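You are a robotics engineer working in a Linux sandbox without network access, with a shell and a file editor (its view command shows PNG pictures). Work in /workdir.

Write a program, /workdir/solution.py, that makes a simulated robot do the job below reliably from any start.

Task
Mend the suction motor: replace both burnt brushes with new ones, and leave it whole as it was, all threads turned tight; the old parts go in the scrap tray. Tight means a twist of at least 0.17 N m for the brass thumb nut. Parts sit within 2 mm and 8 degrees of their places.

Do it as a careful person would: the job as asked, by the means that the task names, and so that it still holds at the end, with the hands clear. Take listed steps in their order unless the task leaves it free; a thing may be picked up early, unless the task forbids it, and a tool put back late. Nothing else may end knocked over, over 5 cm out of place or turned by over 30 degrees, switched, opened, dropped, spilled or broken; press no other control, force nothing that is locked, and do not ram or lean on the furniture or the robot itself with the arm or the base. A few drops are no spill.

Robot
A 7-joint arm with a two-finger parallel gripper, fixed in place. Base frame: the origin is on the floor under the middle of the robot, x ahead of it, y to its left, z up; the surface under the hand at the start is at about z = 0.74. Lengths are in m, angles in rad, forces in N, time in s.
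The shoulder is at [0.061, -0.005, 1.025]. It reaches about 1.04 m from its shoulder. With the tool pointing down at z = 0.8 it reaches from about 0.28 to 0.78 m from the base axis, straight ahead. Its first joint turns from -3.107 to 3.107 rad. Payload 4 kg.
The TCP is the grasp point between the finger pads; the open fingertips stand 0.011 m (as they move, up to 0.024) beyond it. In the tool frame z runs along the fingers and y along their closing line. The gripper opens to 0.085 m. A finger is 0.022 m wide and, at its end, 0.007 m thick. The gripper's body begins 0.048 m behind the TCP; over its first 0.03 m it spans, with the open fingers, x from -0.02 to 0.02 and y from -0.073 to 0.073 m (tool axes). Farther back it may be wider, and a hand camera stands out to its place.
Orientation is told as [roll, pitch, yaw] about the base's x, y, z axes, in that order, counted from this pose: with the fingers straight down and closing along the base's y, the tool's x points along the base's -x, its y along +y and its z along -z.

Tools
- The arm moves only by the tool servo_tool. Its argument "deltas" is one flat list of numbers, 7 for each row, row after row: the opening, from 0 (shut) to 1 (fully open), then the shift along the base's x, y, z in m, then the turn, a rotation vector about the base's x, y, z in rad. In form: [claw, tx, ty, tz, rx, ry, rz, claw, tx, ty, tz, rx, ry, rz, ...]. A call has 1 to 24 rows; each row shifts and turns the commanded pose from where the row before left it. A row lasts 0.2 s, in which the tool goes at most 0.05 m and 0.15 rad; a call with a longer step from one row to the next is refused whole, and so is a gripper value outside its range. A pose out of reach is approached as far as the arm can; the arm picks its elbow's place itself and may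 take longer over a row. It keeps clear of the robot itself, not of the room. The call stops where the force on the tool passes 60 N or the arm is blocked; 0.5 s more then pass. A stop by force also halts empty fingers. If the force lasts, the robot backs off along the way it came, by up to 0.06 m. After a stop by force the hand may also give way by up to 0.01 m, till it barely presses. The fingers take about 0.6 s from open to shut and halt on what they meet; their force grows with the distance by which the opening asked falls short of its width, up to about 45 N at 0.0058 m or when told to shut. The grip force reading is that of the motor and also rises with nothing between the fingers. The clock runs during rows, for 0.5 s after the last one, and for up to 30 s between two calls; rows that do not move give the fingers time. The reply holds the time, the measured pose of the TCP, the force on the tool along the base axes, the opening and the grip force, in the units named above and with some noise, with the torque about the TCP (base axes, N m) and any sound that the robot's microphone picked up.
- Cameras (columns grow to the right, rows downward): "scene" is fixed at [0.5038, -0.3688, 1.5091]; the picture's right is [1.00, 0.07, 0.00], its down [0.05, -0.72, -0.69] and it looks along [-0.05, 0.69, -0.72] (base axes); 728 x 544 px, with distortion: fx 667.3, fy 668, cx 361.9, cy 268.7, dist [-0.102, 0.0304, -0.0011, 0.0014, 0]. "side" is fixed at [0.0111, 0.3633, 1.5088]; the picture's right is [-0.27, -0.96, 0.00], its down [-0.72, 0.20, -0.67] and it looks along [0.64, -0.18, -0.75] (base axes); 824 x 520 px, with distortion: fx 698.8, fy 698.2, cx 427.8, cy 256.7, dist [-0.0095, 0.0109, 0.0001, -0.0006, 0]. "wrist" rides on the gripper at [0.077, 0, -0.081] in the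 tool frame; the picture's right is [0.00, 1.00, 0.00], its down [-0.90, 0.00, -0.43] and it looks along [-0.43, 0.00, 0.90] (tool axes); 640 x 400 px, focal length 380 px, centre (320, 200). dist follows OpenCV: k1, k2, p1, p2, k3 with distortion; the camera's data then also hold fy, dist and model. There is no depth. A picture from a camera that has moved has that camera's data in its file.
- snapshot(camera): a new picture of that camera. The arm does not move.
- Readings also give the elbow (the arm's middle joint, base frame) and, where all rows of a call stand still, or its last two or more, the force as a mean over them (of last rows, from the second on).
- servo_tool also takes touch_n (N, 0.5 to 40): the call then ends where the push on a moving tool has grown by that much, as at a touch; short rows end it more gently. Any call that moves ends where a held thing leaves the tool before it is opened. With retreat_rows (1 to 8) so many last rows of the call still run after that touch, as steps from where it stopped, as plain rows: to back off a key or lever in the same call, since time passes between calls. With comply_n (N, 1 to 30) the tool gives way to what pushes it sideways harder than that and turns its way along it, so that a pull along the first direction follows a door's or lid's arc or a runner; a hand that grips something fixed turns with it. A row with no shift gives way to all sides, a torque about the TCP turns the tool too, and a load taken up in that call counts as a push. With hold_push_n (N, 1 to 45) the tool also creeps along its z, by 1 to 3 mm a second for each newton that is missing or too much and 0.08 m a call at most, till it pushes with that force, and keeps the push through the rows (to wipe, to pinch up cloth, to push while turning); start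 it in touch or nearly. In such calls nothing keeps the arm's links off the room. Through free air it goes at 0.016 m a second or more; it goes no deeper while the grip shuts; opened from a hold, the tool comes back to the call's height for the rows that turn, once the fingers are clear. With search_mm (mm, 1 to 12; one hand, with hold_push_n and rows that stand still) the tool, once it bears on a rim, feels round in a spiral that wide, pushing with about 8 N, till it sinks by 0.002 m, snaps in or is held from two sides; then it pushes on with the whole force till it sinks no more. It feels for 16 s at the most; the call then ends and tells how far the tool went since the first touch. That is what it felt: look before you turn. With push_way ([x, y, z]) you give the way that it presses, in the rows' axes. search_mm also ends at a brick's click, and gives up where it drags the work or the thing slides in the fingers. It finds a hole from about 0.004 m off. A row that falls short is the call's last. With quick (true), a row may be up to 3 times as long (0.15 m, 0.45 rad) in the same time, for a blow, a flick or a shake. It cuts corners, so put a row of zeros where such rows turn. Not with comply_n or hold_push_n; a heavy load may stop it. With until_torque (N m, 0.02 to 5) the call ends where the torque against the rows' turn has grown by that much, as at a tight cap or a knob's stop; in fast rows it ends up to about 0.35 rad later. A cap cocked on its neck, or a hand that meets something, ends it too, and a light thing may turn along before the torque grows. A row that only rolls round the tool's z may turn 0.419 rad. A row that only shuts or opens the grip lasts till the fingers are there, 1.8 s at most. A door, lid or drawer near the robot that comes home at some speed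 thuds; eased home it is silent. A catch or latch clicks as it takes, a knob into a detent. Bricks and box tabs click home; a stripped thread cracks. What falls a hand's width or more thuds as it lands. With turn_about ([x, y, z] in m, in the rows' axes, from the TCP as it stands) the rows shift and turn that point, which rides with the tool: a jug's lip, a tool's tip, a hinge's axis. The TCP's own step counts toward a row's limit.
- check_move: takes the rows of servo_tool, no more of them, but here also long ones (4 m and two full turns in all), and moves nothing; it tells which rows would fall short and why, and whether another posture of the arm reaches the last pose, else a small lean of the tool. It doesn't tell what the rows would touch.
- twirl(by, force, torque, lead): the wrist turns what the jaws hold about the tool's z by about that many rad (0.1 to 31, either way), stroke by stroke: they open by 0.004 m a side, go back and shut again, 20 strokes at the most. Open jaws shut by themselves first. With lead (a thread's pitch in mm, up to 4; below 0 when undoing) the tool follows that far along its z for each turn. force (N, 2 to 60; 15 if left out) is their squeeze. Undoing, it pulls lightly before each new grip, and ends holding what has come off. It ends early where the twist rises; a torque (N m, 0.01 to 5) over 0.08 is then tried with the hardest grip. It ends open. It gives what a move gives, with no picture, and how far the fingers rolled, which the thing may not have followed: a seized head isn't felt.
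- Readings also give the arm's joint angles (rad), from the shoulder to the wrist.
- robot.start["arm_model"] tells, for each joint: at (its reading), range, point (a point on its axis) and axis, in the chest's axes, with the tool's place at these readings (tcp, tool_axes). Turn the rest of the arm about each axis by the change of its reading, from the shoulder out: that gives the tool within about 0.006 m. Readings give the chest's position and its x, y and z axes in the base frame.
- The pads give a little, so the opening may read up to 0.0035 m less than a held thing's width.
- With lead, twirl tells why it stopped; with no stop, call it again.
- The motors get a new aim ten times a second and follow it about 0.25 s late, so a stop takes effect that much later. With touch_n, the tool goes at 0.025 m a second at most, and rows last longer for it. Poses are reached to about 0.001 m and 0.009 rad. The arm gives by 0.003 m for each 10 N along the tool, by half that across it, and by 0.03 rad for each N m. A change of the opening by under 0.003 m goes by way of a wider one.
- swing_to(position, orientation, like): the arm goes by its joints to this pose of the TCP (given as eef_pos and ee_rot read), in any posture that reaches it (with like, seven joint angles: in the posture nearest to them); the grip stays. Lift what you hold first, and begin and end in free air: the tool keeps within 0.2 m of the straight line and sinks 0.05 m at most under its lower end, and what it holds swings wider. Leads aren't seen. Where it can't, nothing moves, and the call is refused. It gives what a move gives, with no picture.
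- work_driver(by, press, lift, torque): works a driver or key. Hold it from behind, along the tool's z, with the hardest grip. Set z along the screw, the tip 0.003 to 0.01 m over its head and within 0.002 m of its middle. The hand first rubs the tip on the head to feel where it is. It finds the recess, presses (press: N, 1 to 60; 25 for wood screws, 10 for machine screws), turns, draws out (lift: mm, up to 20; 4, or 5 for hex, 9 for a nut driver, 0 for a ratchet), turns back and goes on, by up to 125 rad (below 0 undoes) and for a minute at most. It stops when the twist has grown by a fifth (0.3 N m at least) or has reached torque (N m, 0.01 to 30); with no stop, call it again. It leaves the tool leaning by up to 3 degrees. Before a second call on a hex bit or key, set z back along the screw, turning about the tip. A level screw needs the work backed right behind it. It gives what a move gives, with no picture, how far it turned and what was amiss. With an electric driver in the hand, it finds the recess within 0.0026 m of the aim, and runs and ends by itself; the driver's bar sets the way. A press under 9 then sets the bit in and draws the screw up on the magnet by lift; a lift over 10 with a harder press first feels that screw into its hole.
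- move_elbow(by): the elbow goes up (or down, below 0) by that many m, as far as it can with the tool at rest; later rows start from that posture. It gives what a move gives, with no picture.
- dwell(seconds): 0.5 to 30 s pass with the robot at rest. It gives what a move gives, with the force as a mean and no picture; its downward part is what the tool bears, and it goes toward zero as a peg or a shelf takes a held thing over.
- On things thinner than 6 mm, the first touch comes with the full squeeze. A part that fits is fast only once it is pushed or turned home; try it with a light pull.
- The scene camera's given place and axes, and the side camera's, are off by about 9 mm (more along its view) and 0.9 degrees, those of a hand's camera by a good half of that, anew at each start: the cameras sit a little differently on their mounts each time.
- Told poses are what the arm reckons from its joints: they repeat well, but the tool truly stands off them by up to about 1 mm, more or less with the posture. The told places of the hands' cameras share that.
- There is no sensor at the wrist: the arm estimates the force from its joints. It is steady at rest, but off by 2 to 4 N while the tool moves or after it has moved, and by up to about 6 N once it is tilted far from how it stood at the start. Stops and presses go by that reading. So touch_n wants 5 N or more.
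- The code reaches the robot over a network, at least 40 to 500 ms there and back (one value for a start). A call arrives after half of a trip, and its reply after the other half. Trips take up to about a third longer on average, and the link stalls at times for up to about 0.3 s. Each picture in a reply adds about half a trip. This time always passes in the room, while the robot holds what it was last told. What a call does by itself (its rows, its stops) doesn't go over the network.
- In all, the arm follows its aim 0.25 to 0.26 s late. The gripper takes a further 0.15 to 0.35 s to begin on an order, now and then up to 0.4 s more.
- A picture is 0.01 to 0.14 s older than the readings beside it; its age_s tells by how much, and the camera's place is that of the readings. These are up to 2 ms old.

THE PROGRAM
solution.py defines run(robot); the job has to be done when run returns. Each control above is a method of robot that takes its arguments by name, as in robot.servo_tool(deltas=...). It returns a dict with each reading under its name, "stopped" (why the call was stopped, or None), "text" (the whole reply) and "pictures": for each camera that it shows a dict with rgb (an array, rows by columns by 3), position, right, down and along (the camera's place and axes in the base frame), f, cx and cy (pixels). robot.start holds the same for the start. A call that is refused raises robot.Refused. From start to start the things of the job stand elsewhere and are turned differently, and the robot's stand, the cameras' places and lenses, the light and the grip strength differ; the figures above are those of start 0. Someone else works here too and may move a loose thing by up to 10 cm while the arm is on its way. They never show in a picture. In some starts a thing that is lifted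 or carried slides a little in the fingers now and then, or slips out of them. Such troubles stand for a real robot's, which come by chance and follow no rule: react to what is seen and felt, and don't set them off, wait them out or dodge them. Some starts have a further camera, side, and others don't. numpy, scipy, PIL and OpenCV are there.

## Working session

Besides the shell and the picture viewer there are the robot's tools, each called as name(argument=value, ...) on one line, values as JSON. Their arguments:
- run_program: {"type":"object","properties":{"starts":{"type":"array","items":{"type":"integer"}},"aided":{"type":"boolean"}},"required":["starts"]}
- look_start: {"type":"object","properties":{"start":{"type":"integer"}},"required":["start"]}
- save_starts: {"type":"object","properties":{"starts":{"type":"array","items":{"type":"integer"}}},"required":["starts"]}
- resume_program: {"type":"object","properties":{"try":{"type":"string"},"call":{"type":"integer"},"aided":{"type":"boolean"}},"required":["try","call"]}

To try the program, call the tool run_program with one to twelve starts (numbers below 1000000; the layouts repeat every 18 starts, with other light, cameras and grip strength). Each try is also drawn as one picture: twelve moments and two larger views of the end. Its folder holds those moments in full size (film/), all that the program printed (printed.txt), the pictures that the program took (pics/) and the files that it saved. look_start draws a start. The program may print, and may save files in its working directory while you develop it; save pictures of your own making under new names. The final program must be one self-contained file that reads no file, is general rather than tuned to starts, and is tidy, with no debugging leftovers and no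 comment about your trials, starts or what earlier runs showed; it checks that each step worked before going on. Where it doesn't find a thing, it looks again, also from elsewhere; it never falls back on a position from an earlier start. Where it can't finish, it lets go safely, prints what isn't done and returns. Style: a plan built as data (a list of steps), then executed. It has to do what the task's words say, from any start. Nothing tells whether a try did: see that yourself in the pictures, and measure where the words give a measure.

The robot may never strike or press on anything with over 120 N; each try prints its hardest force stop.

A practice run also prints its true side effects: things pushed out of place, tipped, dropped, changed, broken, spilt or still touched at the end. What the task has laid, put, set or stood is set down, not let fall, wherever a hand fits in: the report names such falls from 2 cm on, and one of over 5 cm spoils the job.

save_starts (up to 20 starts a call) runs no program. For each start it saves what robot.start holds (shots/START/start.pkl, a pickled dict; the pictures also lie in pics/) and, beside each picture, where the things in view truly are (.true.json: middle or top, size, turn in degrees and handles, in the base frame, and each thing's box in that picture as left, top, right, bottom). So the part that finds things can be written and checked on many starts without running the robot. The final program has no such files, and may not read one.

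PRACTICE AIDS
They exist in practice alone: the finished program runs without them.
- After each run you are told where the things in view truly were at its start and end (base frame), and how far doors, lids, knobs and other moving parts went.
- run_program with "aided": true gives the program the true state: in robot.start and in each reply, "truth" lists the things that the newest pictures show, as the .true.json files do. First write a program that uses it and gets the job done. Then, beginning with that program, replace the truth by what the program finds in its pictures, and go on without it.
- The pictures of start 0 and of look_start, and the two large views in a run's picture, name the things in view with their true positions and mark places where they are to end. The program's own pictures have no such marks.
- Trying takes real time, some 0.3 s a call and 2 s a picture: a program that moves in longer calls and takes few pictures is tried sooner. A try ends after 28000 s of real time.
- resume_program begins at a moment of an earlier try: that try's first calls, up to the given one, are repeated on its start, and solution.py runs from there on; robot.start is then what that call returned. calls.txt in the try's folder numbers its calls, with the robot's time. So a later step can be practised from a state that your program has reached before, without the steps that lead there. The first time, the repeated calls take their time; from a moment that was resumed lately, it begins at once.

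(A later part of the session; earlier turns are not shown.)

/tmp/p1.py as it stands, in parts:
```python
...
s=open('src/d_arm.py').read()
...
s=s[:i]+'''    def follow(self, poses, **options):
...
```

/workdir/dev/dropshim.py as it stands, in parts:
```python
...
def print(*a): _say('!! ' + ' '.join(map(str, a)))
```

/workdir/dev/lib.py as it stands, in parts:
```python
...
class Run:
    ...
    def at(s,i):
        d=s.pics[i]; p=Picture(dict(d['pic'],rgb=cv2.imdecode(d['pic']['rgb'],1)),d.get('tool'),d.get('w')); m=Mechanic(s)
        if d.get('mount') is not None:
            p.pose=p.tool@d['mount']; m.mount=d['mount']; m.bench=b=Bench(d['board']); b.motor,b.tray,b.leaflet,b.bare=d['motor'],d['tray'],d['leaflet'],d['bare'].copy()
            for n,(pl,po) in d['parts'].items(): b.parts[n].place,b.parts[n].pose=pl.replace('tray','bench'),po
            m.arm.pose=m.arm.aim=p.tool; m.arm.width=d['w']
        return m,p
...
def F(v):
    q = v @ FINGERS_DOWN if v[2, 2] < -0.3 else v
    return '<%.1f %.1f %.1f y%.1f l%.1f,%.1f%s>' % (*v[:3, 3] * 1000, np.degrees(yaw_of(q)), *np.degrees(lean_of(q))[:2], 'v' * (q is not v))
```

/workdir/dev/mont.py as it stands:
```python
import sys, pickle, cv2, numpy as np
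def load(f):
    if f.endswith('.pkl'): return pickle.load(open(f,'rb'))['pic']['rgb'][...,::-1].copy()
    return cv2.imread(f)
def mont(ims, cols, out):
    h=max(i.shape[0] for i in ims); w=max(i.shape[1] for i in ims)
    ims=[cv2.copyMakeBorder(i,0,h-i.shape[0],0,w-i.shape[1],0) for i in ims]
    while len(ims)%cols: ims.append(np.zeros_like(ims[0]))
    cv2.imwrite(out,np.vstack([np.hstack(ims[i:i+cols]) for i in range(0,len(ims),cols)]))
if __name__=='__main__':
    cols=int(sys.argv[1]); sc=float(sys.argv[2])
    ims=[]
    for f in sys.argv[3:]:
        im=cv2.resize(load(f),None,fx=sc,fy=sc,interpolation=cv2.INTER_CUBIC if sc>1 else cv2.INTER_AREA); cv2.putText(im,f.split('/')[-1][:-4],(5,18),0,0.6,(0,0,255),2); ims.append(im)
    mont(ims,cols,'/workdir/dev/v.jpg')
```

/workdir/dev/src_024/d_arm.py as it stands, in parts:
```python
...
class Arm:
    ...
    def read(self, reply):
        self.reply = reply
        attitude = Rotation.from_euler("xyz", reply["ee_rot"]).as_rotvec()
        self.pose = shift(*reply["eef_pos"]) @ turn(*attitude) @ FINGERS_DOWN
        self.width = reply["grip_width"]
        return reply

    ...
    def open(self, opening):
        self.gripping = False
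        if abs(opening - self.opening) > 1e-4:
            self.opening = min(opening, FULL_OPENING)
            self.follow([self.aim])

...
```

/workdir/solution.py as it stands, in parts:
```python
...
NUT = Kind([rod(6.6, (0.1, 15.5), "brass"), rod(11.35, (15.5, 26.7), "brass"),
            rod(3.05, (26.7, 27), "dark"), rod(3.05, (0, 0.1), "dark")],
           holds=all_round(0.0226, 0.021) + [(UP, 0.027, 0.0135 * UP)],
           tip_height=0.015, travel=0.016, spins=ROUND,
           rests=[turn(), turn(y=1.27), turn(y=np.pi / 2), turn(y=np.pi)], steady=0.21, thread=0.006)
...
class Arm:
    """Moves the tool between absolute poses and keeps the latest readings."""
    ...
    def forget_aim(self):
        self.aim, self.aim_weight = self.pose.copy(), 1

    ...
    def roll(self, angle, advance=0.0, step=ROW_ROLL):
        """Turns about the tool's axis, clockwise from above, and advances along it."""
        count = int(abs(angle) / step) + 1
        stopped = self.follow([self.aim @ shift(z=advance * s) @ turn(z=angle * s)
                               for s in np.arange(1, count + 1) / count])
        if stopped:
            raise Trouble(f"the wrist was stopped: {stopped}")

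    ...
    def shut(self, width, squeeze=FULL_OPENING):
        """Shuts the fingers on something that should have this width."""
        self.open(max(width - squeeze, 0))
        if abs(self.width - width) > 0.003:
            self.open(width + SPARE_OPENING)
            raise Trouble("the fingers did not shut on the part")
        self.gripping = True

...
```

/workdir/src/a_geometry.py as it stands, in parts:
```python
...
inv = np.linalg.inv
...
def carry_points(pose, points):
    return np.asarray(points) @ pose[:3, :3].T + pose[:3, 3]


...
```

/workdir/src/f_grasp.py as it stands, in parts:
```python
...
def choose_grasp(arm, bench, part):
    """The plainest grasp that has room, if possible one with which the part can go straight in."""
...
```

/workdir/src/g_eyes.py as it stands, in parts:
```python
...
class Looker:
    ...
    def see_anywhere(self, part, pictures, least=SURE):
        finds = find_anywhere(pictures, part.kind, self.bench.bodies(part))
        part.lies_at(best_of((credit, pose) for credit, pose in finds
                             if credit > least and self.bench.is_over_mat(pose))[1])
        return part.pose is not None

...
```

run_program(starts=[59,63,64,65,66,67,68,70,71,72,73,74])

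```text
start 59: the program ran to its end; ended at 1051 s after 430 calls; force stops 0; side effects: none; picture: runs/025_start59/film.png
truly, at the start (base frame, m): blue carbon brush middle [0.399, 0.329, 0.748], turned 176.0 degrees; blue carbon brush middle [0.444, 0.56, 0.748], turned -68.0 degrees; end bracket middle [0.535, 0.38, 0.86], turned -45.0 degrees; brass thumb nut middle [0.568, 0.412, 0.869], turned -45.0 degrees; brass thumb nut middle [0.503, 0.347, 0.869], turned -45.0 degrees; white cooling fan middle [0.535, 0.38, 0.883], turned -45.0 degrees; burnt brush middle [0.558, 0.357, 0.842], turned -45.0 degrees; burnt brush middle [0.512, 0.403, 0.842], turned 135.0 degrees; scrap top [0.705, 0.288, 0.744], turned -45.0 degrees
truly, at the end (base frame, m): blue carbon brush middle [0.557, 0.358, 0.842], turned -46.0 degrees; blue carbon brush middle [0.514, 0.403, 0.842], turned 134.0 degrees; end bracket middle [0.536, 0.381, 0.86], turned -46.0 degrees; brass thumb nut middle [0.568, 0.413, 0.869], turned -97.0 degrees; brass thumb nut middle [0.502, 0.349, 0.869], turned -158.0 degrees; white cooling fan middle [0.535, 0.381, 0.883], turned -46.0 degrees; burnt brush middle [0.718, 0.276, 0.752], turned 45.0 degrees; burnt brush middle [0.695, 0.302, 0.752], turned -134.0 degrees; scrap top [0.705, 0.288, 0.744], turned -45.0 degrees; scrap tray middle [0.705, 0.288, 0.754], turned -45.0 degrees; suction motor middle [0.542, 0.387, 0.818], turned -46.0 degrees; motor leaflet middle [0.713, 0.523, 0.873], turned -47.0 degrees
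566 Trouble with 'put the end bracket back': the part slipped out of the fingers
636 Trouble with 'screw the first thumb nut tight': the part slipped out of the fingers
1050 Done: both brushes are replaced and the motor is whole again.

start 63: the program ran to its end; ended at 1082 s after 474 calls; force stops 0; side effects: none; picture: runs/025_start63/film.png
truly, at the start (base frame, m): blue carbon brush middle [0.436, 0.327, 0.748], turned 17.0 degrees; blue carbon brush middle [0.58, 0.149, 0.748], turned 27.0 degrees; end bracket middle [0.535, 0.238, 0.86], turned -45.0 degrees; brass thumb nut middle [0.568, 0.271, 0.869], turned -45.0 degrees; brass thumb nut middle [0.503, 0.206, 0.869], turned -45.0 degrees; white cooling fan middle [0.535, 0.238, 0.883], turned -45.0 degrees; burnt brush middle [0.558, 0.215, 0.842], turned -45.0 degrees; burnt brush middle [0.512, 0.261, 0.842], turned 135.0 degrees; scrap top [0.705, 0.147, 0.744], turned -45.0 degrees; valet caddy middle [0.249, 0.518, 0.756], turned -45.0 degrees
truly, at the end (base frame, m): blue carbon brush middle [0.557, 0.217, 0.842], turned -46.0 degrees; blue carbon brush middle [0.514, 0.262, 0.842], turned 134.0 degrees; end bracket middle [0.535, 0.239, 0.86], turned -46.0 degrees; brass thumb nut middle [0.568, 0.271, 0.869], turned -117.0 degrees; brass thumb nut middle [0.502, 0.207, 0.869], turned -92.0 degrees; white cooling fan middle [0.535, 0.239, 0.883], turned 54.0 degrees; burnt brush middle [0.722, 0.139, 0.752], turned 46.0 degrees; burnt brush middle [0.696, 0.162, 0.752], turned -134.0 degrees; scrap top [0.705, 0.147, 0.744], turned -45.0 degrees; scrap tray middle [0.705, 0.147, 0.754], turned -45.0 degrees; motor leaflet middle [0.726, 0.38, 0.873], turned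 -48.0 degrees; suction motor middle [0.542, 0.246, 0.818], turned -46.0 degrees
1032 Trouble with 'push the fan home': the part slipped out of the fingers
1082 Done: both brushes are replaced and the motor is whole again.

start 64: the program ran to its end; ended at 885 s after 413 calls; force stops 0; side effects: none; picture: runs/025_start64/film.png
truly, at the start (base frame, m): blue carbon brush middle [0.428, 0.398, 0.748], turned -100.0 degrees; blue carbon brush middle [0.566, 0.395, 0.748], turned -44.0 degrees; end bracket middle [0.606, 0.238, 0.86], turned -45.0 degrees; brass thumb nut middle [0.639, 0.271, 0.869], turned -45.0 degrees; brass thumb nut middle [0.573, 0.206, 0.869], turned -45.0 degrees; white cooling fan middle [0.606, 0.238, 0.883], turned -45.0 degrees; burnt brush middle [0.629, 0.215, 0.842], turned -45.0 degrees; burnt brush middle [0.583, 0.261, 0.842], turned 135.0 degrees; scrap top [0.776, 0.146, 0.744], turned -45.0 degrees; valet caddy middle [0.32, 0.518, 0.756], turned -45.0 degrees
truly, at the end (base frame, m): blue carbon brush middle [0.584, 0.26, 0.842], turned 134.0 degrees; blue carbon brush middle [0.627, 0.216, 0.842], turned -46.0 degrees; end bracket middle [0.606, 0.238, 0.86], turned -46.0 degrees; brass thumb nut middle [0.639, 0.271, 0.869], turned -116.0 degrees; brass thumb nut middle [0.573, 0.206, 0.869], turned -57.0 degrees; white cooling fan middle [0.606, 0.238, 0.883], turned -46.0 degrees; burnt brush middle [0.789, 0.136, 0.752], turned 45.0 degrees; burnt brush middle [0.769, 0.162, 0.752], turned -131.0 degrees; scrap top [0.776, 0.146, 0.744], turned -45.0 degrees; scrap tray middle [0.776, 0.146, 0.754], turned -45.0 degrees; suction motor middle [0.613, 0.245, 0.818], turned -46.0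 degrees; motor leaflet middle [0.777, 0.389, 0.873], turned -44.0 degrees
884 Done: both brushes are replaced and the motor is whole again.

start 65: the program ran to its end; ended at 911 s after 399 calls; force stops 0; side effects: none; picture: runs/025_start65/film.png
truly, at the start (base frame, m): blue carbon brush middle [0.563, 0.117, 0.748], turned 68.0 degrees; blue carbon brush middle [0.376, -0.137, 0.748], turned 81.0 degrees; end bracket middle [0.497, -0.11, 0.86], turned -90.0 degrees; brass thumb nut middle [0.543, -0.11, 0.869], turned -90.0 degrees; brass thumb nut middle [0.451, -0.11, 0.869], turned -90.0 degrees; white cooling fan middle [0.497, -0.11, 0.883], turned -90.0 degrees; burnt brush middle [0.497, -0.143, 0.842], turned -90.0 degrees; burnt brush middle [0.497, -0.078, 0.842], turned 90.0 degrees; scrap top [0.552, -0.295, 0.744], turned -90.0 degrees; scrap tray middle [0.552, -0.295, 0.754], turned -90.0 degrees; suction motor middle [0.506, -0.11, 0.818], turned -90.0 degrees; motor leaflet middle [0.724, -0.082, 0.873], turned -92.0 degrees
truly, at the end (base frame, m): blue carbon brush middle [0.497, -0.079, 0.842], turned 89.0 degrees; blue carbon brush middle [0.496, -0.141, 0.842], turned -91.0 degrees; end bracket middle [0.497, -0.11, 0.86], turned -91.0 degrees; brass thumb nut middle [0.543, -0.11, 0.869], turned -75.0 degrees; brass thumb nut middle [0.451, -0.109, 0.869], turned -128.0 degrees; white cooling fan middle [0.497, -0.11, 0.883], turned -91.0 degrees; burnt brush middle [0.554, -0.312, 0.752], turned 0.0 degrees; burnt brush middle [0.554, -0.278, 0.752], turned 178.0 degrees; scrap top [0.552, -0.295, 0.744], turned -90.0 degrees; scrap tray middle [0.552, -0.295, 0.754], turned -90.0 degrees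; suction motor middle [0.506, -0.11, 0.818], turned -91.0 degrees; motor leaflet middle [0.724, -0.082, 0.873], turned -92.0 degrees
910 Done: both brushes are replaced and the motor is whole again.

start 66: the program ran to its end; ended at 926 s after 398 calls; force stops 0; side effects: none; picture: runs/025_start66/film.png
truly, at the start (base frame, m): blue carbon brush middle [0.473, 0.387, 0.748], turned -114.0 degrees; blue carbon brush middle [0.305, 0.307, 0.748], turned 172.0 degrees; end bracket middle [0.571, 0.274, 0.86], turned -45.0 degrees; brass thumb nut middle [0.603, 0.306, 0.869], turned -45.0 degrees; brass thumb nut middle [0.538, 0.241, 0.869], turned -45.0 degrees; white cooling fan middle [0.571, 0.274, 0.883], turned -45.0 degrees; burnt brush middle [0.594, 0.251, 0.842], turned -45.0 degrees; burnt brush middle [0.548, 0.297, 0.842], turned 135.0 degrees; scrap top [0.74, 0.182, 0.744], turned -45.0 degrees; suction motor middle [0.577, 0.28, 0.818], turned -45.0 degrees
truly, at the end (base frame, m): blue carbon brush middle [0.591, 0.252, 0.842], turned -46.0 degrees; blue carbon brush middle [0.548, 0.296, 0.842], turned 134.0 degrees; end bracket middle [0.57, 0.274, 0.86], turned -46.0 degrees; brass thumb nut middle [0.603, 0.306, 0.869], turned -119.0 degrees; brass thumb nut middle [0.537, 0.242, 0.869], turned -57.0 degrees; white cooling fan middle [0.57, 0.274, 0.883], turned -46.0 degrees; burnt brush middle [0.753, 0.171, 0.752], turned 46.0 degrees; burnt brush middle [0.731, 0.194, 0.752], turned -134.0 degrees; scrap top [0.74, 0.182, 0.744], turned -45.0 degrees; scrap tray middle [0.74, 0.182, 0.754], turned -45.0 degrees; suction motor middle [0.577, 0.28, 0.818], turned -46.0 degrees; motor leaflet middle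 [0.731, 0.473, 0.873], turned -45.0 degrees
926 Done: both brushes are replaced and the motor is whole again.

start 67: the program ran to its end; ended at 859 s after 398 calls; force stops 0; side effects: none; picture: runs/025_start67/film.png
truly, at the start (base frame, m): blue carbon brush middle [0.311, 0.427, 0.748], turned 116.0 degrees; blue carbon brush middle [0.443, 0.18, 0.748], turned -82.0 degrees; end bracket middle [0.465, 0.309, 0.86], turned -45.0 degrees; brass thumb nut middle [0.497, 0.342, 0.869], turned -45.0 degrees; brass thumb nut middle [0.432, 0.276, 0.869], turned -45.0 degrees; white cooling fan middle [0.465, 0.309, 0.883], turned -45.0 degrees; burnt brush middle [0.488, 0.286, 0.842], turned -45.0 degrees; burnt brush middle [0.442, 0.332, 0.842], turned 135.0 degrees; scrap top [0.634, 0.217, 0.744], turned -45.0 degrees
truly, at the end (base frame, m): blue carbon brush middle [0.443, 0.331, 0.842], turned 134.0 degrees; blue carbon brush middle [0.486, 0.287, 0.842], turned -46.0 degrees; end bracket middle [0.465, 0.309, 0.86], turned -45.0 degrees; brass thumb nut middle [0.498, 0.341, 0.869], turned -70.0 degrees; brass thumb nut middle [0.432, 0.277, 0.869], turned -62.0 degrees; white cooling fan middle [0.465, 0.309, 0.883], turned -46.0 degrees; burnt brush middle [0.647, 0.205, 0.752], turned 47.0 degrees; burnt brush middle [0.623, 0.231, 0.752], turned -136.0 degrees; scrap top [0.634, 0.217, 0.744], turned -45.0 degrees; scrap tray middle [0.634, 0.217, 0.754], turned -45.0 degrees; suction motor middle [0.471, 0.316, 0.818], turned -46.0 degrees; motor leaflet middle [0.634, 0.49, 0.873], turned -43.0 degrees
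858 Done: both brushes are replaced and the motor is whole again.

start 68: the program ran to its end; ended at 974 s after 398 calls; force stops 0; side effects: none; picture: runs/025_start68/film.png
truly, at the start (base frame, m): blue carbon brush middle [0.57, 0.485, 0.748], turned 28.0 degrees; blue carbon brush middle [0.569, 0.417, 0.748], turned 153.0 degrees; end bracket middle [0.641, 0.344, 0.86], turned -45.0 degrees; brass thumb nut middle [0.674, 0.377, 0.869], turned -45.0 degrees; brass thumb nut middle [0.609, 0.312, 0.869], turned -45.0 degrees; white cooling fan middle [0.641, 0.344, 0.883], turned -45.0 degrees; burnt brush middle [0.664, 0.321, 0.842], turned -45.0 degrees; burnt brush middle [0.618, 0.368, 0.842], turned 135.0 degrees; scrap top [0.718, 0.241, 0.744], turned -134.0 degrees
truly, at the end (base frame, m): blue carbon brush middle [0.663, 0.323, 0.842], turned -45.0 degrees; blue carbon brush middle [0.619, 0.367, 0.842], turned 135.0 degrees; end bracket middle [0.641, 0.345, 0.86], turned -46.0 degrees; brass thumb nut middle [0.673, 0.377, 0.869], turned -112.0 degrees; brass thumb nut middle [0.608, 0.312, 0.869], turned -57.0 degrees; white cooling fan middle [0.641, 0.345, 0.883], turned -46.0 degrees; burnt brush middle [0.707, 0.227, 0.752], turned -44.0 degrees; burnt brush middle [0.733, 0.251, 0.752], turned 136.0 degrees; scrap top [0.718, 0.241, 0.744], turned -134.0 degrees; suction motor middle [0.647, 0.351, 0.818], turned -45.0 degrees; scrap tray middle [0.718, 0.241, 0.754], turned -134.0 degrees; motor leaflet middle [0.814, 0.517, 0.873], turned -45.0 degrees
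974 Done: both brushes are replaced and the motor is whole again.

start 70: the program ran to its end; ended at 962 s after 415 calls; force stops 0; side effects: none; picture: runs/025_start70/film.png
truly, at the start (base frame, m): blue carbon brush middle [0.566, 0.503, 0.748], turned 141.0 degrees; blue carbon brush middle [0.469, 0.311, 0.748], turned -147.0 degrees; end bracket middle [0.571, 0.344, 0.86], turned -45.0 degrees; brass thumb nut middle [0.603, 0.377, 0.869], turned -45.0 degrees; brass thumb nut middle [0.538, 0.312, 0.869], turned -45.0 degrees; white cooling fan middle [0.571, 0.344, 0.883], turned -45.0 degrees; burnt brush middle [0.594, 0.321, 0.842], turned -45.0 degrees; burnt brush middle [0.548, 0.368, 0.842], turned 135.0 degrees; scrap top [0.74, 0.253, 0.744], turned -45.0 degrees
truly, at the end (base frame, m): blue carbon brush middle [0.592, 0.322, 0.842], turned -46.0 degrees; blue carbon brush middle [0.549, 0.367, 0.842], turned 134.0 degrees; end bracket middle [0.57, 0.344, 0.86], turned -46.0 degrees; brass thumb nut middle [0.603, 0.377, 0.869], turned -124.0 degrees; brass thumb nut middle [0.537, 0.313, 0.869], turned -149.0 degrees; white cooling fan middle [0.57, 0.345, 0.883], turned -46.0 degrees; burnt brush middle [0.754, 0.239, 0.752], turned 47.0 degrees; burnt brush middle [0.73, 0.266, 0.752], turned -136.0 degrees; scrap top [0.74, 0.253, 0.744], turned -45.0 degrees; scrap tray middle [0.74, 0.253, 0.754], turned -45.0 degrees; suction motor middle [0.577, 0.351, 0.818], turned -46.0 degrees; motor leaflet middle [0.743, 0.517, 0.873], turned -45.0 degrees
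962 Done: both brushes are replaced and the motor is whole again.

start 71: the program ran to its end; ended at 931 s after 416 calls; force stops 0; side effects: none; picture: runs/025_start71/film.png
truly, at the start (base frame, m): blue carbon brush middle [0.507, 0.151, 0.748], turned -121.0 degrees; blue carbon brush middle [0.564, 0.452, 0.748], turned -49.0 degrees; end bracket middle [0.5, 0.344, 0.86], turned -45.0 degrees; brass thumb nut middle [0.532, 0.377, 0.869], turned -45.0 degrees; brass thumb nut middle [0.467, 0.312, 0.869], turned -45.0 degrees; white cooling fan middle [0.5, 0.344, 0.883], turned -45.0 degrees; burnt brush middle [0.523, 0.321, 0.842], turned -45.0 degrees; burnt brush middle [0.477, 0.368, 0.842], turned 135.0 degrees; scrap top [0.67, 0.253, 0.744], turned -45.0 degrees
truly, at the end (base frame, m): blue carbon brush middle [0.479, 0.367, 0.842], turned 134.0 degrees; blue carbon brush middle [0.522, 0.323, 0.842], turned -46.0 degrees; end bracket middle [0.5, 0.345, 0.86], turned -46.0 degrees; brass thumb nut middle [0.533, 0.377, 0.869], turned -130.0 degrees; brass thumb nut middle [0.467, 0.313, 0.869], turned -72.0 degrees; white cooling fan middle [0.5, 0.345, 0.883], turned -46.0 degrees; burnt brush middle [0.683, 0.242, 0.752], turned 45.0 degrees; burnt brush middle [0.659, 0.266, 0.752], turned -134.0 degrees; scrap top [0.67, 0.253, 0.744], turned -45.0 degrees; scrap tray middle [0.67, 0.253, 0.754], turned -45.0 degrees; suction motor middle [0.507, 0.352, 0.818], turned -46.0 degrees; motor leaflet middle [0.656, 0.534, 0.873], turned -45.0 degrees
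442 Trouble with 'fit the first new brush, its carbon toward the shaft': the fingers did not shut on the part
931 Done: both brushes are replaced and the motor is whole again.

start 72: the program ran to its end; ended at 1022 s after 480 calls; force stops 0; side effects: none; picture: runs/025_start72/film.png
truly, at the start (base frame, m): blue carbon brush middle [0.425, 0.28, 0.748], turned 95.0 degrees; blue carbon brush middle [0.483, 0.317, 0.748], turned -92.0 degrees; end bracket middle [0.535, 0.238, 0.86], turned -45.0 degrees; brass thumb nut middle [0.568, 0.271, 0.869], turned -45.0 degrees; brass thumb nut middle [0.503, 0.206, 0.869], turned -45.0 degrees; white cooling fan middle [0.535, 0.238, 0.883], turned -45.0 degrees; burnt brush middle [0.558, 0.215, 0.842], turned -45.0 degrees; burnt brush middle [0.512, 0.261, 0.842], turned 135.0 degrees; scrap top [0.705, 0.147, 0.744], turned -45.0 degrees; suction motor middle [0.542, 0.245, 0.818], turned -45.0 degrees
truly, at the end (base frame, m): blue carbon brush middle [0.514, 0.261, 0.842], turned 134.0 degrees; blue carbon brush middle [0.556, 0.216, 0.842], turned -46.0 degrees; end bracket middle [0.535, 0.239, 0.86], turned -46.0 degrees; brass thumb nut middle [0.568, 0.271, 0.869], turned -119.0 degrees; brass thumb nut middle [0.502, 0.207, 0.869], turned -54.0 degrees; white cooling fan middle [0.535, 0.239, 0.883], turned -46.0 degrees; burnt brush middle [0.719, 0.135, 0.752], turned 46.0 degrees; burnt brush middle [0.693, 0.16, 0.752], turned -133.0 degrees; scrap top [0.705, 0.147, 0.744], turned -45.0 degrees; scrap tray middle [0.705, 0.147, 0.754], turned -45.0 degrees; suction motor middle [0.542, 0.245, 0.818], turned -46.0 degrees; motor leaflet middle [0.686, 0.429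, 0.873], turned -45.0 degrees
487 Trouble with 'fit the second new brush, its carbon toward the shaft': the part slipped out of the fingers
582 Trouble with 'fit the second new brush, its carbon toward the shaft': the fingers did not shut on the part
1022 Done: both brushes are replaced and the motor is whole again.

start 73: the program ran to its end; ended at 967 s after 450 calls; force stops 0; side effects: none; picture: runs/025_start73/film.png
truly, at the start (base frame, m): blue carbon brush middle [0.429, 0.473, 0.748], turned -146.0 degrees; blue carbon brush middle [0.405, 0.391, 0.748], turned 6.0 degrees; end bracket middle [0.465, 0.309, 0.86], turned -45.0 degrees; brass thumb nut middle [0.497, 0.342, 0.869], turned -45.0 degrees; brass thumb nut middle [0.432, 0.277, 0.869], turned -45.0 degrees; white cooling fan middle [0.465, 0.309, 0.883], turned -45.0 degrees; burnt brush middle [0.488, 0.286, 0.842], turned -45.0 degrees; burnt brush middle [0.441, 0.332, 0.842], turned 135.0 degrees; scrap top [0.634, 0.217, 0.744], turned -45.0 degrees; suction motor middle [0.471, 0.316, 0.818], turned -45.0 degrees; scrap tray middle [0.634, 0.217, 0.754], turned -45.0 degrees
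truly, at the end (base frame, m): blue carbon brush middle [0.486, 0.288, 0.842], turned -46.0 degrees; blue carbon brush middle [0.443, 0.332, 0.842], turned 134.0 degrees; end bracket middle [0.465, 0.31, 0.86], turned -46.0 degrees; brass thumb nut middle [0.498, 0.342, 0.869], turned -102.0 degrees; brass thumb nut middle [0.431, 0.278, 0.869], turned -65.0 degrees; white cooling fan middle [0.465, 0.31, 0.883], turned -46.0 degrees; burnt brush middle [0.647, 0.207, 0.752], turned 46.0 degrees; burnt brush middle [0.623, 0.231, 0.752], turned -134.0 degrees; scrap top [0.634, 0.217, 0.744], turned -45.0 degrees; scrap tray middle [0.634, 0.217, 0.754], turned -45.0 degrees; suction motor middle [0.471, 0.316, 0.818], turned -46.0 degrees; motor leaflet middle [0.612, 0.485, 0.873], turned -43.0 degrees
967 Done: both brushes are replaced and the motor is whole again.

start 74: the program ran to its end; ended at 963 s after 444 calls; force stops 0; side effects: none; picture: runs/025_start74/film.png
truly, at the start (base frame, m): blue carbon brush middle [0.581, 0.021, 0.748], turned 44.0 degrees; blue carbon brush middle [0.445, -0.015, 0.748], turned 112.0 degrees; end bracket middle [0.497, -0.16, 0.86], turned -90.0 degrees; brass thumb nut middle [0.543, -0.16, 0.869], turned -90.0 degrees; brass thumb nut middle [0.451, -0.16, 0.869], turned -90.0 degrees; white cooling fan middle [0.497, -0.16, 0.883], turned -90.0 degrees; burnt brush middle [0.497, -0.193, 0.842], turned -90.0 degrees; burnt brush middle [0.497, -0.128, 0.842], turned 90.0 degrees; scrap top [0.552, -0.345, 0.744], turned -90.0 degrees; suction motor middle [0.506, -0.16, 0.818], turned -90.0 degrees; scrap tray middle [0.552, -0.345, 0.754], turned -90.0 degrees
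truly, at the end (base frame, m): blue carbon brush middle [0.496, -0.192, 0.842], turned -91.0 degrees; blue carbon brush middle [0.497, -0.129, 0.842], turned 89.0 degrees; end bracket middle [0.497, -0.161, 0.86], turned -91.0 degrees; brass thumb nut middle [0.543, -0.161, 0.869], turned -134.0 degrees; brass thumb nut middle [0.451, -0.16, 0.869], turned 85.0 degrees; white cooling fan middle [0.497, -0.16, 0.883], turned -90.0 degrees; burnt brush middle [0.553, -0.362, 0.752], turned -1.0 degrees; burnt brush middle [0.553, -0.328, 0.752], turned 179.0 degrees; scrap top [0.552, -0.345, 0.744], turned -90.0 degrees; scrap tray middle [0.552, -0.345, 0.754], turned -90.0 degrees; suction motor middle [0.506, -0.16, 0.818], turned -91.0 degrees; motor leaflet middle [0.741, -0.16, 0.873], turned -90.0 degrees
553 Trouble with 'screw the first thumb nut tight': the part slipped out of the fingers
963 Done: both brushes are replaced and the motor is whole again.
```

```bash
cd /workdir && rm -rf dev/src_025; cp -r src dev/src_025; python3 - <<'E'
exec(open('/workdir/dev/lib.py').read())
import re
R=Run('024_start59'); m,_=R.at(19); q=m.bench.parts['nut 2']; m.see_anywhere(q,[R.at(i)[1] for i in (17,18,19)]); t,w=choose_grasp(m.arm,m.bench,q); print('59:',F(t),w,'head middle in tool',1000*carry_points(inv(t)@q.pose,q.kind.pinch))
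last=[];firm=[];rolled=[]
for d in sorted(glob.glob('/workdir/runs/02[345]*')):
    L=pickle.load(open(d+'/log.pkl','rb'))['log']
    tw=[i for i,l in enumerate(L) if l[0]=='twirl']
    for i in tw:
        if not any(0<j-i<12 for j in tw):
            last.append(L[i][2]['stopped']); rolled.append(L[i][2]['fingers rolled'])
            firm.append(max(abs(l[2]['ft_torque'][2]) for l in L[i-5:i]))
import collections
print(len(last),collections.Counter(s[:110] for s in last).most_common(12)); print('rolled',min(rolled),max(rolled),'firm-turn torque',np.percentile(firm,[0,10,50,100]))
E
for r in 025_start71:432:456 025_start72:570:596; do IFS=: read a b c <<< $r; awk -v b=$b -v c=$c '$1>=b && $1<=c' runs/$a/trace.txt | grep -e 'see_loose' -e 'see_anywhere <' | cut -c1-100; done
```

```text
59: <644.1 332.0 770.9 y131.5 l-4.0,4.5v> 0.0226 head middle in tool [10.5  -0.   17.73]
70 [('the twist at the wrist rose to the torque asked for', 70)]
rolled 0.0 0.367 firm-turn torque [0.11 0.15 0.29 0.63]
 437.3 see_loose <565.6 450.0 740.0 y-48.4 l0.0,0.0> -> 
 576.2 see_loose <384.9 204.0 740.0 y7.6 l0.0,0.0> -> 
 592.7 see_anywhere <394.4 267.3 741.8 y26.0 l0.0,0.0> -> True
```

```bash
cd /workdir; python3 - <<'E'
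import pickle,glob,numpy as np
np.set_printoptions(precision=2,suppress=True,linewidth=200)
rows=[]
for d in sorted(glob.glob('/workdir/runs/02[345]*')):
    L=pickle.load(open(d+'/log.pkl','rb'))['log']
    tw=[i for i,l in enumerate(L) if l[0]=='twirl']
    for i in tw:
        if not any(0<j-i<12 for j in tw):
            k=max(j for j in range(i-8,i) if L[j][0]=='servo_tool' and len(L[j][1]['deltas'])>=7*20 and L[j][1]['deltas'][0]==0)
            rows.append((L[k][2]['ft_torque'][2]-L[k+1][2]['ft_torque'][2],d[-11:],[L[j][2]['ft_torque'][2] for j in range(k-3,i+2)],L[k][2]['finger_force'],L[i][2]['fingers rolled']))
rows.sort()
for r in rows[:7]+rows[33:35]+rows[-2:]: print('%.2f'%r[0],*r[1:])
E
```

```text
-0.11 023_start44 [-0.18, 0.14, 0.12, -0.1, 0.01, 0.06, 0.01, 0.04] 42.0 0.017
0.07 023_start41 [0.02, -0.11, -0.14, 0.09, 0.02, -0.12, -0.03, -0.07] 37.7 0.0
0.07 024_start58 [0.01, -0.16, -0.25, -0.06, -0.13, -0.15, 0.0, -0.02] 40.6 0.035
0.09 025_start66 [-0.32, -0.21, -0.1, -0.01, -0.1, -0.22, -0.04, -0.07] 44.8 0.035
0.11 025_start67 [-0.06, -0.07, -0.07, 0.12, 0.01, -0.08, -0.07, -0.04] 41.8 0.017
0.13 025_start70 [0.03, 0.14, 0.11, 0.22, 0.09, 0.03, 0.04, 0.01] 39.9 0.035
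0.14 023_start47 [0.08, 0.0, -0.03, 0.14, 0.0, 0.06, 0.22, 0.23] 38.4 0.035
0.28 025_start73 [0.1, 0.03, 0.14, 0.36, 0.08, 0.05, 0.05, 0.05] 40.7 0.035
0.28 023_start42 [0.12, 0.08, 0.11, 0.32, 0.04, 0.04, 0.0, 0.0, 0.0] 51.0 0.035
0.42 024_start54 [-0.05, 0.02, 0.12, 0.4, -0.02, 0.02, 0.1, 0.07] 46.0 0.035
0.44 023_start40 [-0.02, 0.05, 0.1, 0.47, 0.03, -0.05, 0.05, 0.05] 48.3 0.035
```

```bash
cd /workdir && python3 - <<'E'
import pickle,numpy as np
L=pickle.load(open('/workdir/runs/023_start44/log.pkl','rb'))['log']
tw=[i for i,l in enumerate(L) if l[0]=='twirl']
for i in sorted({j for t in tw[::2] for j in range(t,t+9)}):
    n,k,o,c=L[i]; d=np.reshape(k.get('deltas',[0]*7),(-1,7)); print(c,o['t'],n[:5],len(d),'%.2f'%d[:,6].sum(),o['eef_pos'][2],o['grip_width'],o['ft_torque'][2],o.get('fingers rolled',''),(o['stopped'] or '')[:30])
E
cat src/*.py > solution.py; cat >> solution.py <<'E'
def run(robot):
    arm = Arm.__new__(Arm); arm.robot = robot; arm.read(robot.start); arm.opening, arm.gripping = arm.width, False; arm.forget_aim()
    def T(n, s): return [robot.dwell(seconds=s)['ft_torque'][2] for _ in range(n)]
    def show(w, v): print(w, 'mean %.3f sd %.3f' % (np.mean(v), np.std(v)), np.round(np.reshape(v, (4, -1)).mean(1), 2))
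    arm.open(0.032); show('open .5', T(20, .5)); show('open 3', T(12, 3))
    arm.shut(NUT.width); show('shut', T(20, .5))
    for k in range(8):
        arm.roll(0.06, step=0.02); v = [arm.reply['ft_torque'][2]] + T(19, .5); show('after %.2f rad' % (0.06 * (k + 1)), v)
    arm.open(0.032); show('open', T(20, .5))
E
```

```text
303 617.9 twirl 1 0.00 0.8945 0.0344 -0.24 2.915 the twist at the wrist rose to
304 619.2 servo 1 0.00 0.8945 0.0315 -0.18  
305 620.9 servo 4 1.40 0.8947 0.0315 0.14  
306 622.0 servo 1 0.00 0.8945 0.0228 0.12  
307 627.5 servo 21 -1.60 0.894 0.0228 -0.1  
308 629.5 servo 1 0.00 0.8945 0.0315 0.01  
309 632.1 servo 6 2.30 0.8947 0.0315 0.06  
310 643.8 twirl 1 0.00 0.8946 0.0344 0.01 0.017 the twist at the wrist rose to
311 645.4 servo 1 0.00 0.8946 0.0312 0.04  
361 780.4 twirl 1 0.00 0.8944 0.0344 0.05 2.95 the twist at the wrist rose to
362 781.7 servo 1 0.00 0.8944 0.0312 0.01  
363 783.3 servo 4 1.33 0.8944 0.0312 -0.07  
364 784.7 servo 1 0.00 0.8944 0.0228 -0.08  
365 789.4 servo 21 -1.60 0.894 0.0228 0.27  
366 790.9 servo 1 0.00 0.8941 0.0315 -0.02  
367 793.7 servo 6 2.30 0.8944 0.0315 -0.1  
368 794.6 servo 2 0.00 0.8954 0.0315 -0.1  
369 806.4 twirl 1 0.00 0.8957 0.0344 0.04 0.035 the twist at the wrist rose to
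```

```bash
cd /workdir; ls; cat dev/build.sh; tail -40 solution.py; diff -r src dev/src_025 && echo same
```

```text
__pycache__
dev
pics
runs
shots
solution.py
src
start0
#!/bin/bash
# build.sh [dev [stop-words]]
cd /workdir; cat src/*.py > solution.py
if [ "$1" = dev ]; then cat dev/shim.py >> solution.py; [ -n "$2" ] && echo "_STOP = '$2'" >> solution.py; fi
python3 -c "import solution" && wc -l solution.py
def carry_out(mechanic, step):
    """Tries a step till it works. Tells whether it did."""
    arguments = [mechanic.bench.parts[step.part]] if step.part else []
    trouble = None
    for _ in range(ATTEMPTS):
        try:
            if trouble:
                mechanic.recover(trouble, *arguments)
            step.action(mechanic, *arguments)
            return True
        except (Trouble, mechanic.robot.Refused, ValueError, cv2.error) as error:
            trouble = error
            print(f"Trouble with '{step.words}': {trouble}")
    return False


def run(robot):
    mechanic, undone = Mechanic(robot), []
    for index, step in enumerate(PLAN):
        if carry_out(mechanic, step):
            undone = [earlier for earlier in undone if earlier.part != step.part]
            continue
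        carry_out(mechanic, LET_GO)
        undone.append(step)
        if step.needed:
            undone += PLAN[index + 1:-1]
            break
    if undone:
        print("Not done:", "; ".join(step.words for step in undone))
    else:
        print("Done: both brushes are replaced and the motor is whole again.")
def run(robot):
    arm = Arm.__new__(Arm); arm.robot = robot; arm.read(robot.start); arm.opening, arm.gripping = arm.width, False; arm.forget_aim()
    def T(n, s): return [robot.dwell(seconds=s)['ft_torque'][2] for _ in range(n)]
    def show(w, v): print(w, 'mean %.3f sd %.3f' % (np.mean(v), np.std(v)), np.round(np.reshape(v, (4, -1)).mean(1), 2))
    arm.open(0.032); show('open .5', T(20, .5)); show('open 3', T(12, 3))
    arm.shut(NUT.width); show('shut', T(20, .5))
    for k in range(8):
        arm.roll(0.06, step=0.02); v = [arm.reply['ft_torque'][2]] + T(19, .5); show('after %.2f rad' % (0.06 * (k + 1)), v)
    arm.open(0.032); show('open', T(20, .5))
same
```

resume_program(try="023_start44", call=311)

```text
start 44: the program ran to its end; ended at 928 s after 235 calls; force stops 0; side effects: none; picture: runs/026_start44/film.png
truly, at the start (base frame, m): blue carbon brush middle [0.356, 0.383, 0.748], turned 115.0 degrees; blue carbon brush middle [0.342, 0.164, 0.748], turned 57.0 degrees; end bracket middle [0.465, 0.309, 0.86], turned -45.0 degrees; brass thumb nut middle [0.497, 0.342, 0.869], turned -45.0 degrees; brass thumb nut middle [0.432, 0.277, 0.869], turned -45.0 degrees; white cooling fan middle [0.465, 0.309, 0.883], turned -45.0 degrees; burnt brush middle [0.488, 0.286, 0.842], turned -45.0 degrees; burnt brush middle [0.441, 0.332, 0.842], turned 135.0 degrees; scrap top [0.634, 0.217, 0.744], turned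 -45.0 degrees; valet caddy middle [0.178, 0.588, 0.756], turned -45.0 degrees
truly, at the end (base frame, m): blue carbon brush middle [0.443, 0.331, 0.842], turned 134.0 degrees; blue carbon brush middle [0.486, 0.287, 0.842], turned -46.0 degrees; end bracket middle [0.464, 0.31, 0.86], turned -46.0 degrees; brass thumb nut middle [0.423, 0.471, 0.754], turned -7.0 degrees; brass thumb nut middle [0.431, 0.277, 0.869], turned -74.0 degrees; white cooling fan middle [0.332, 0.237, 0.752], turned -45.0 degrees; burnt brush middle [0.648, 0.206, 0.752], turned 46.0 degrees; burnt brush middle [0.624, 0.231, 0.752], turned -134.0 degrees; scrap top [0.634, 0.217, 0.744], turned -45.0 degrees; suction motor middle [0.471, 0.316, 0.818], turned -46.0 degrees; scrap tray middle [0.634, 0.217, 0.754], turned -45.0 degrees; motor leaflet middle [0.607, 0.491, 0.873], turned -46.0 degrees; valet caddy middle [0.178, 0.588, 0.756], turned -45.0 degrees
open .5 mean 0.051 sd 0.048 [0.03 0.03 0.11 0.03]
open 3 mean -0.046 sd 0.052 [-0.01 -0.06 -0.02 -0.1 ]
shut mean -0.028 sd 0.072 [-0.07  0.03 -0.05 -0.01]
after 0.06 rad mean 0.099 sd 0.129 [ 0.28  0.1   0.05 -0.03]
after 0.12 rad mean 0.124 sd 0.130 [0.32 0.02 0.09 0.07]
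after 0.18 rad mean 0.043 sd 0.103 [ 0.1   0.1  -0.01 -0.01]
after 0.24 rad mean 0.110 sd 0.113 [0.19 0.11 0.1  0.04]
after 0.30 rad mean 0.047 sd 0.109 [ 0.16  0.04 -0.03  0.02]
after 0.36 rad mean -0.035 sd 0.065 [ 0.   -0.02 -0.09 -0.03]
after 0.42 rad mean -0.018 sd 0.063 [-0.03 -0.01  0.03 -0.07]
after 0.48 rad mean -0.067 sd 0.097 [ 0.04 -0.07 -0.06 -0.17]
open mean -0.093 sd 0.050 [-0.15 -0.06 -0.1  -0.06]
```

```bash
cd /workdir; cat src/h_job.py
```

```text
# ------------------------------------------------------------------------------- handling

THREAD_PITCH = 0.001
STROKE = 5.0
STROKE_TRAVEL = STROKE * THREAD_PITCH / (2 * np.pi)
TIGHTENING_TORQUE = 0.25


class Mechanic(Looker):
    """The things that the hand does. Each public step can be begun again after trouble."""

    def grip(self, part, tool, width, pose):
        """Lowers the open fingers round the part, which is at this pose, and shuts them."""
        arm = self.arm
        over = heights_of(pose, part.kind.corners).max() - heights_of(tool, TIP_CORNERS).min()
        arm.move(shift(z=over + 0.004) @ tool)
        arm.feel(tool, 8, 0.005)
        if arm.pose[2, 3] - tool[2, 3] > 0.003:
            raise Trouble("the fingers met something on their way down")
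        arm.shut(width)

    def take(self, part, pose):
        part.place, part.pose = "hand", part.kind.squeezed(inv(self.arm.pose) @ pose)

    def let_go(self, part, place):
        part.place, part.pose = place, self.arm.pose @ part.pose
        self.arm.open(max(self.arm.width, part.kind.width) + SPARE_OPENING)

    def lift(self, part, place):
        """Pulls the held part up gently from this place, and leaves it there if it resists."""
        arm, before = self.arm, self.arm.aim
        if not any(arm.feel(shift(z=part.kind.travel + 0.003) @ before, 13) for _ in range(2)):
            arm.feel(before, 7)
            self.let_go(part, place)
            raise Trouble("the part is stuck")
        self.see_held(part, self.look())

    def pick_up(self, part):
        """Takes a part off the bench. The last look at it is from just above."""
        arm = self.arm
        tool, width = choose_grasp(arm, self.bench, part)
        for _ in range(4):
            arm.open(width + SPARE_OPENING)
            self.hover(tool, 0.045)
            self.see_loose(part, self.look())
            before, (tool, width) = tool, choose_grasp(arm, self.bench, part)
            if is_small(inv(before) @ tool, 0.008, 0.1):
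                break
        else:
            raise Trouble("the part does not stay in one place")
        self.grip(part, tool, width, part.pose)
        self.take(part, part.pose)
        self.lift(part, "bench")

    def set_down(self, part, tool):
        self.hover(tool, 0.012)
        self.arm.feel(shift(z=-0.003) @ tool, 6)
        if self.arm.pose[2, 3] - tool[2, 3] > 0.007:
            raise Trouble("something is in the way where the part should go")
        self.let_go(part, "bench")
        self.arm.move(shift(z=0.045) @ self.arm.aim, 0.02)
        self.see_loose(part, self.look())

    def park(self, part):
        """Sets the held part down on a spot that a look from above shows to be free."""
        tool = None
        for _ in range(4):
            before, tool = tool, choose_parking(self.arm, self.bench, part)
            if before is not None and norm((tool - before)[:2, 3]) < 0.03:
                break
            self.go_over(tool)
            self.see_held(part, self.look())
        self.set_down(part, tool)

    def wind_back(self, nut, place, wrist_angle):
        """Opens the fingers, turns the wrist to this angle and centres it on a nut at this place."""
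        arm = self.arm
        arm.open(nut.width + SPARE_OPENING)
        arm.roll(arm.wound - wrist_angle)
        off = place + nut.pinch - carry_points(arm.pose @ inv(nut.grip), nut.pinch)
        if norm(off) > 0.0015:
            arm.forget_aim()
            arm.move(shift(*off) @ arm.aim)

    def stroke(self, nut, place, way):
        """One turn of the wrist on a nut: down its thread if way is 1, up if it is -1."""
        self.wind_back(nut, place, way * STROKE / 2)
        self.arm.shut(nut.width, 0.008)
        self.arm.roll(way * STROKE, way * STROKE_TRAVEL)

    def undo(self, nut, seat):
        """Turns a nut up its thread till a light pull brings it along."""
        arm = self.arm
        for height in np.arange(14) * STROKE_TRAVEL:
            self.stroke(nut, seat + min(height, nut.thread) * UP, -1)
            if height > nut.thread:
                before = arm.aim
                if arm.feel(shift(z=0.007) @ before, 7, 0.001):
                    return
                arm.feel(before, 7)
        raise Trouble("the nut does not come off")

    def tighten(self, nut, seat):
        """Runs a nut down, turns it firmly home and checks that it then resists the torque."""
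        arm = self.arm
        for height in np.arange(nut.thread, STROKE_TRAVEL, -STROKE_TRAVEL):
            self.stroke(nut, seat + height * UP, 1)
        turned_home = False
        for _ in range(8):
            self.wind_back(nut, seat, 1.5)
            stopped = arm.twirl(by=8, force=30, torque=TIGHTENING_TORQUE, lead=1000 * THREAD_PITCH)
            if "torque" in stopped and turned_home and abs(arm.reply["fingers rolled"]) < 1.0:
                return self.wind_back(nut, seat, 0)
            turned_home = "torque" in stopped
            if turned_home:
                self.wind_back(nut, seat, 0.8)
                arm.shut(nut.width)
                arm.roll(1.6, step=0.08)
        raise Trouble("the nut does not get tight")

    def take_out(self, part):
        """Takes a part off the motor."""
        arm, kind = self.arm, part.kind
        self.rise()
        arm.open(kind.width + SPARE_OPENING)
        self.hover(seating_pose(arm, self.bench.motor, part, inv(kind.grip)), 0.035)
        motor = self.see_motor(self.look())
        seat = motor @ part.seat
        self.grip(part, seating_pose(arm, motor, part, inv(kind.grip)), kind.width, seat)
        if kind.thread:
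            self.undo(kind, seat[:3, 3])
        self.take(part, arm.pose @ inv(kind.grip) if kind.thread else seat)
        self.lift(part, "motor")

    def fetch(self, part):
        if part.place == "bench" and part.pose is None:
            self.find(part)
        if part.place == "motor":
            self.take_out(part)
        elif part.place == "bench":
            self.pick_up(part)

    def put_in(self, part):
        """Lowers the held part onto its seat, by sight and then by touch. Returns the seat or None."""
        arm, kind = self.arm, part.kind
        self.hover(seating_pose(arm, self.bench.motor, part, part.pose), kind.travel + 0.014)
        picture = self.look()
        self.see_held(part, picture)
        motor = self.see_motor(picture)
        if not fit_to_seat(arm, motor, part, part.pose):
            return None
        tool = seating_pose(arm, motor, part, part.pose)
        home = tool[2, 3] + kind.thread
        arm.move(shift(z=kind.travel + 0.003) @ tool)
        for search, newtons in ((False, 9), (False, 12), (True, 8)):
            if search:
                arm.feel_round()
            arm.press_down(home, newtons)
            if arm.pose[2, 3] < home + 0.002:
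                return motor @ part.seat
        arm.feel(shift(z=kind.travel + 0.003) @ tool, 13)
        return None

    def remove(self, part):
        """Takes a part off and stands it on the bench."""
        for _ in range(5):
            self.fetch(part)
            self.park(part)
            if is_upright(part.pose):
                return

    def scrap(self, part):
        """Lays a part in the scrap tray."""
        self.fetch(part)
        picture = self.look_into_tray()
        self.see_held(part, picture)
        self.set_down(part, choose_slot(self.arm, self.bench, part, picture))
        if not self.bench.in_tray(part):
            raise Trouble("the part is not in the tray")

    def check_scrap(self, part):
        """Sees that a part still lies in the tray, and puts it back if not."""
        if self.bench.in_tray(part):
            self.see_loose(part, self.look_into_tray())
        if not self.bench.in_tray(part):
            self.scrap(part)

    def fit(self, part):
        """Puts a part in its place on the motor and makes it fast."""
        arm = self.arm
        for _ in range(5):
            self.fetch(part)
            seat = self.put_in(part) if fit_to_seat(arm, self.bench.motor, part, part.pose) else None
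            if seat is not None:
                break
            self.park(part)
        else:
            raise Trouble("the part does not go in")
        self.let_go(part, "motor")
        if part.kind.thread:
            self.tighten(part.kind, seat[:3, 3])
        for height in (0.015, 0.05):
            arm.move(shift(z=height) @ arm.aim)
            if self.is_seated(part, self.look()):
                return
        raise Trouble("the part does not sit in its place")

    def stand_clear(self):
        self.rise(TRAVEL_Z + 0.1)

    def recover(self, trouble, part=None):
        """Brings the hand, and what is known of the part, to a state from which a step can begin."""
        held = self.bench.at("hand") if self.bench else []
        if not isinstance(trouble, Dropped):
            self.arm.awkward.append(self.arm.pose)
        elif held:
            self.let_go(held[0], "bench")
        if not held and self.arm.gripping:
            self.arm.open(NUT.width + SPARE_OPENING)
        if part and part.place == "bench":
            part.lose()

    def give_up(self):
        """Sets down what is held: on a free spot, or else on whatever is below it."""
        for part in self.bench.at("hand") if self.bench else []:
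            try:
                self.park(part)
            except Trouble:
                if part.place == "hand":
                    self.arm.press_down(BENCH_Z + TIP_DEPTH, 6)
                    self.let_go(part, "bench")
        self.stand_clear()


# ----------------------------------------------------------------------------------- plan

@dataclass
class Step:
    words: str
    action: Callable
    part: str = None
    needed: bool = True  # whether the later steps depend on it


PLAN = [
    Step("find the motor, the new brushes and the scrap tray", Mechanic.survey),
    Step("pull the fan off", Mechanic.remove, "fan"),
    Step("undo the first thumb nut", Mechanic.remove, "nut 1"),
    Step("undo the second thumb nut", Mechanic.remove, "nut 2"),
    Step("lift the end bracket off", Mechanic.remove, "bracket"),
    Step("lift the first burnt brush out", Mechanic.fetch, "burnt brush 1"),
    Step("lay the first burnt brush in the scrap tray", Mechanic.scrap, "burnt brush 1", needed=False),
    Step("lift the second burnt brush out", Mechanic.fetch, "burnt brush 2"),
    Step("lay the second burnt brush in the scrap tray", Mechanic.scrap, "burnt brush 2", needed=False),
    Step("fit the first new brush, its carbon toward the shaft", Mechanic.fit, "new brush 1"),
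    Step("fit the second new brush, its carbon toward the shaft", Mechanic.fit, "new brush 2"),
    Step("put the end bracket back", Mechanic.fit, "bracket"),
    Step("screw the first thumb nut tight", Mechanic.fit, "nut 1"),
    Step("screw the second thumb nut tight", Mechanic.fit, "nut 2"),
    Step("push the fan home", Mechanic.fit, "fan"),
    Step("see the first burnt brush in the tray", Mechanic.check_scrap, "burnt brush 1", needed=False),
    Step("see the second burnt brush in the tray", Mechanic.check_scrap, "burnt brush 2", needed=False),
    Step("take the hand clear", Mechanic.stand_clear),
]
LET_GO = Step("let go safely", Mechanic.give_up)
ATTEMPTS = 8


def carry_out(mechanic, step):
    """Tries a step till it works. Tells whether it did."""
    arguments = [mechanic.bench.parts[step.part]] if step.part else []
    trouble = None
    for _ in range(ATTEMPTS):
        try:
            if trouble:
                mechanic.recover(trouble, *arguments)
            step.action(mechanic, *arguments)
            return True
        except (Trouble, mechanic.robot.Refused, ValueError, cv2.error) as error:
            trouble = error
            print(f"Trouble with '{step.words}': {trouble}")
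    return False


def run(robot):
    mechanic, undone = Mechanic(robot), []
    for index, step in enumerate(PLAN):
        if carry_out(mechanic, step):
            undone = [earlier for earlier in undone if earlier.part != step.part]
            continue
        carry_out(mechanic, LET_GO)
        undone.append(step)
        if step.needed:
            undone += PLAN[index + 1:-1]
            break
    if undone:
        print("Not done:", "; ".join(step.words for step in undone))
    else:
        print("Done: both brushes are replaced and the motor is whole again.")
```

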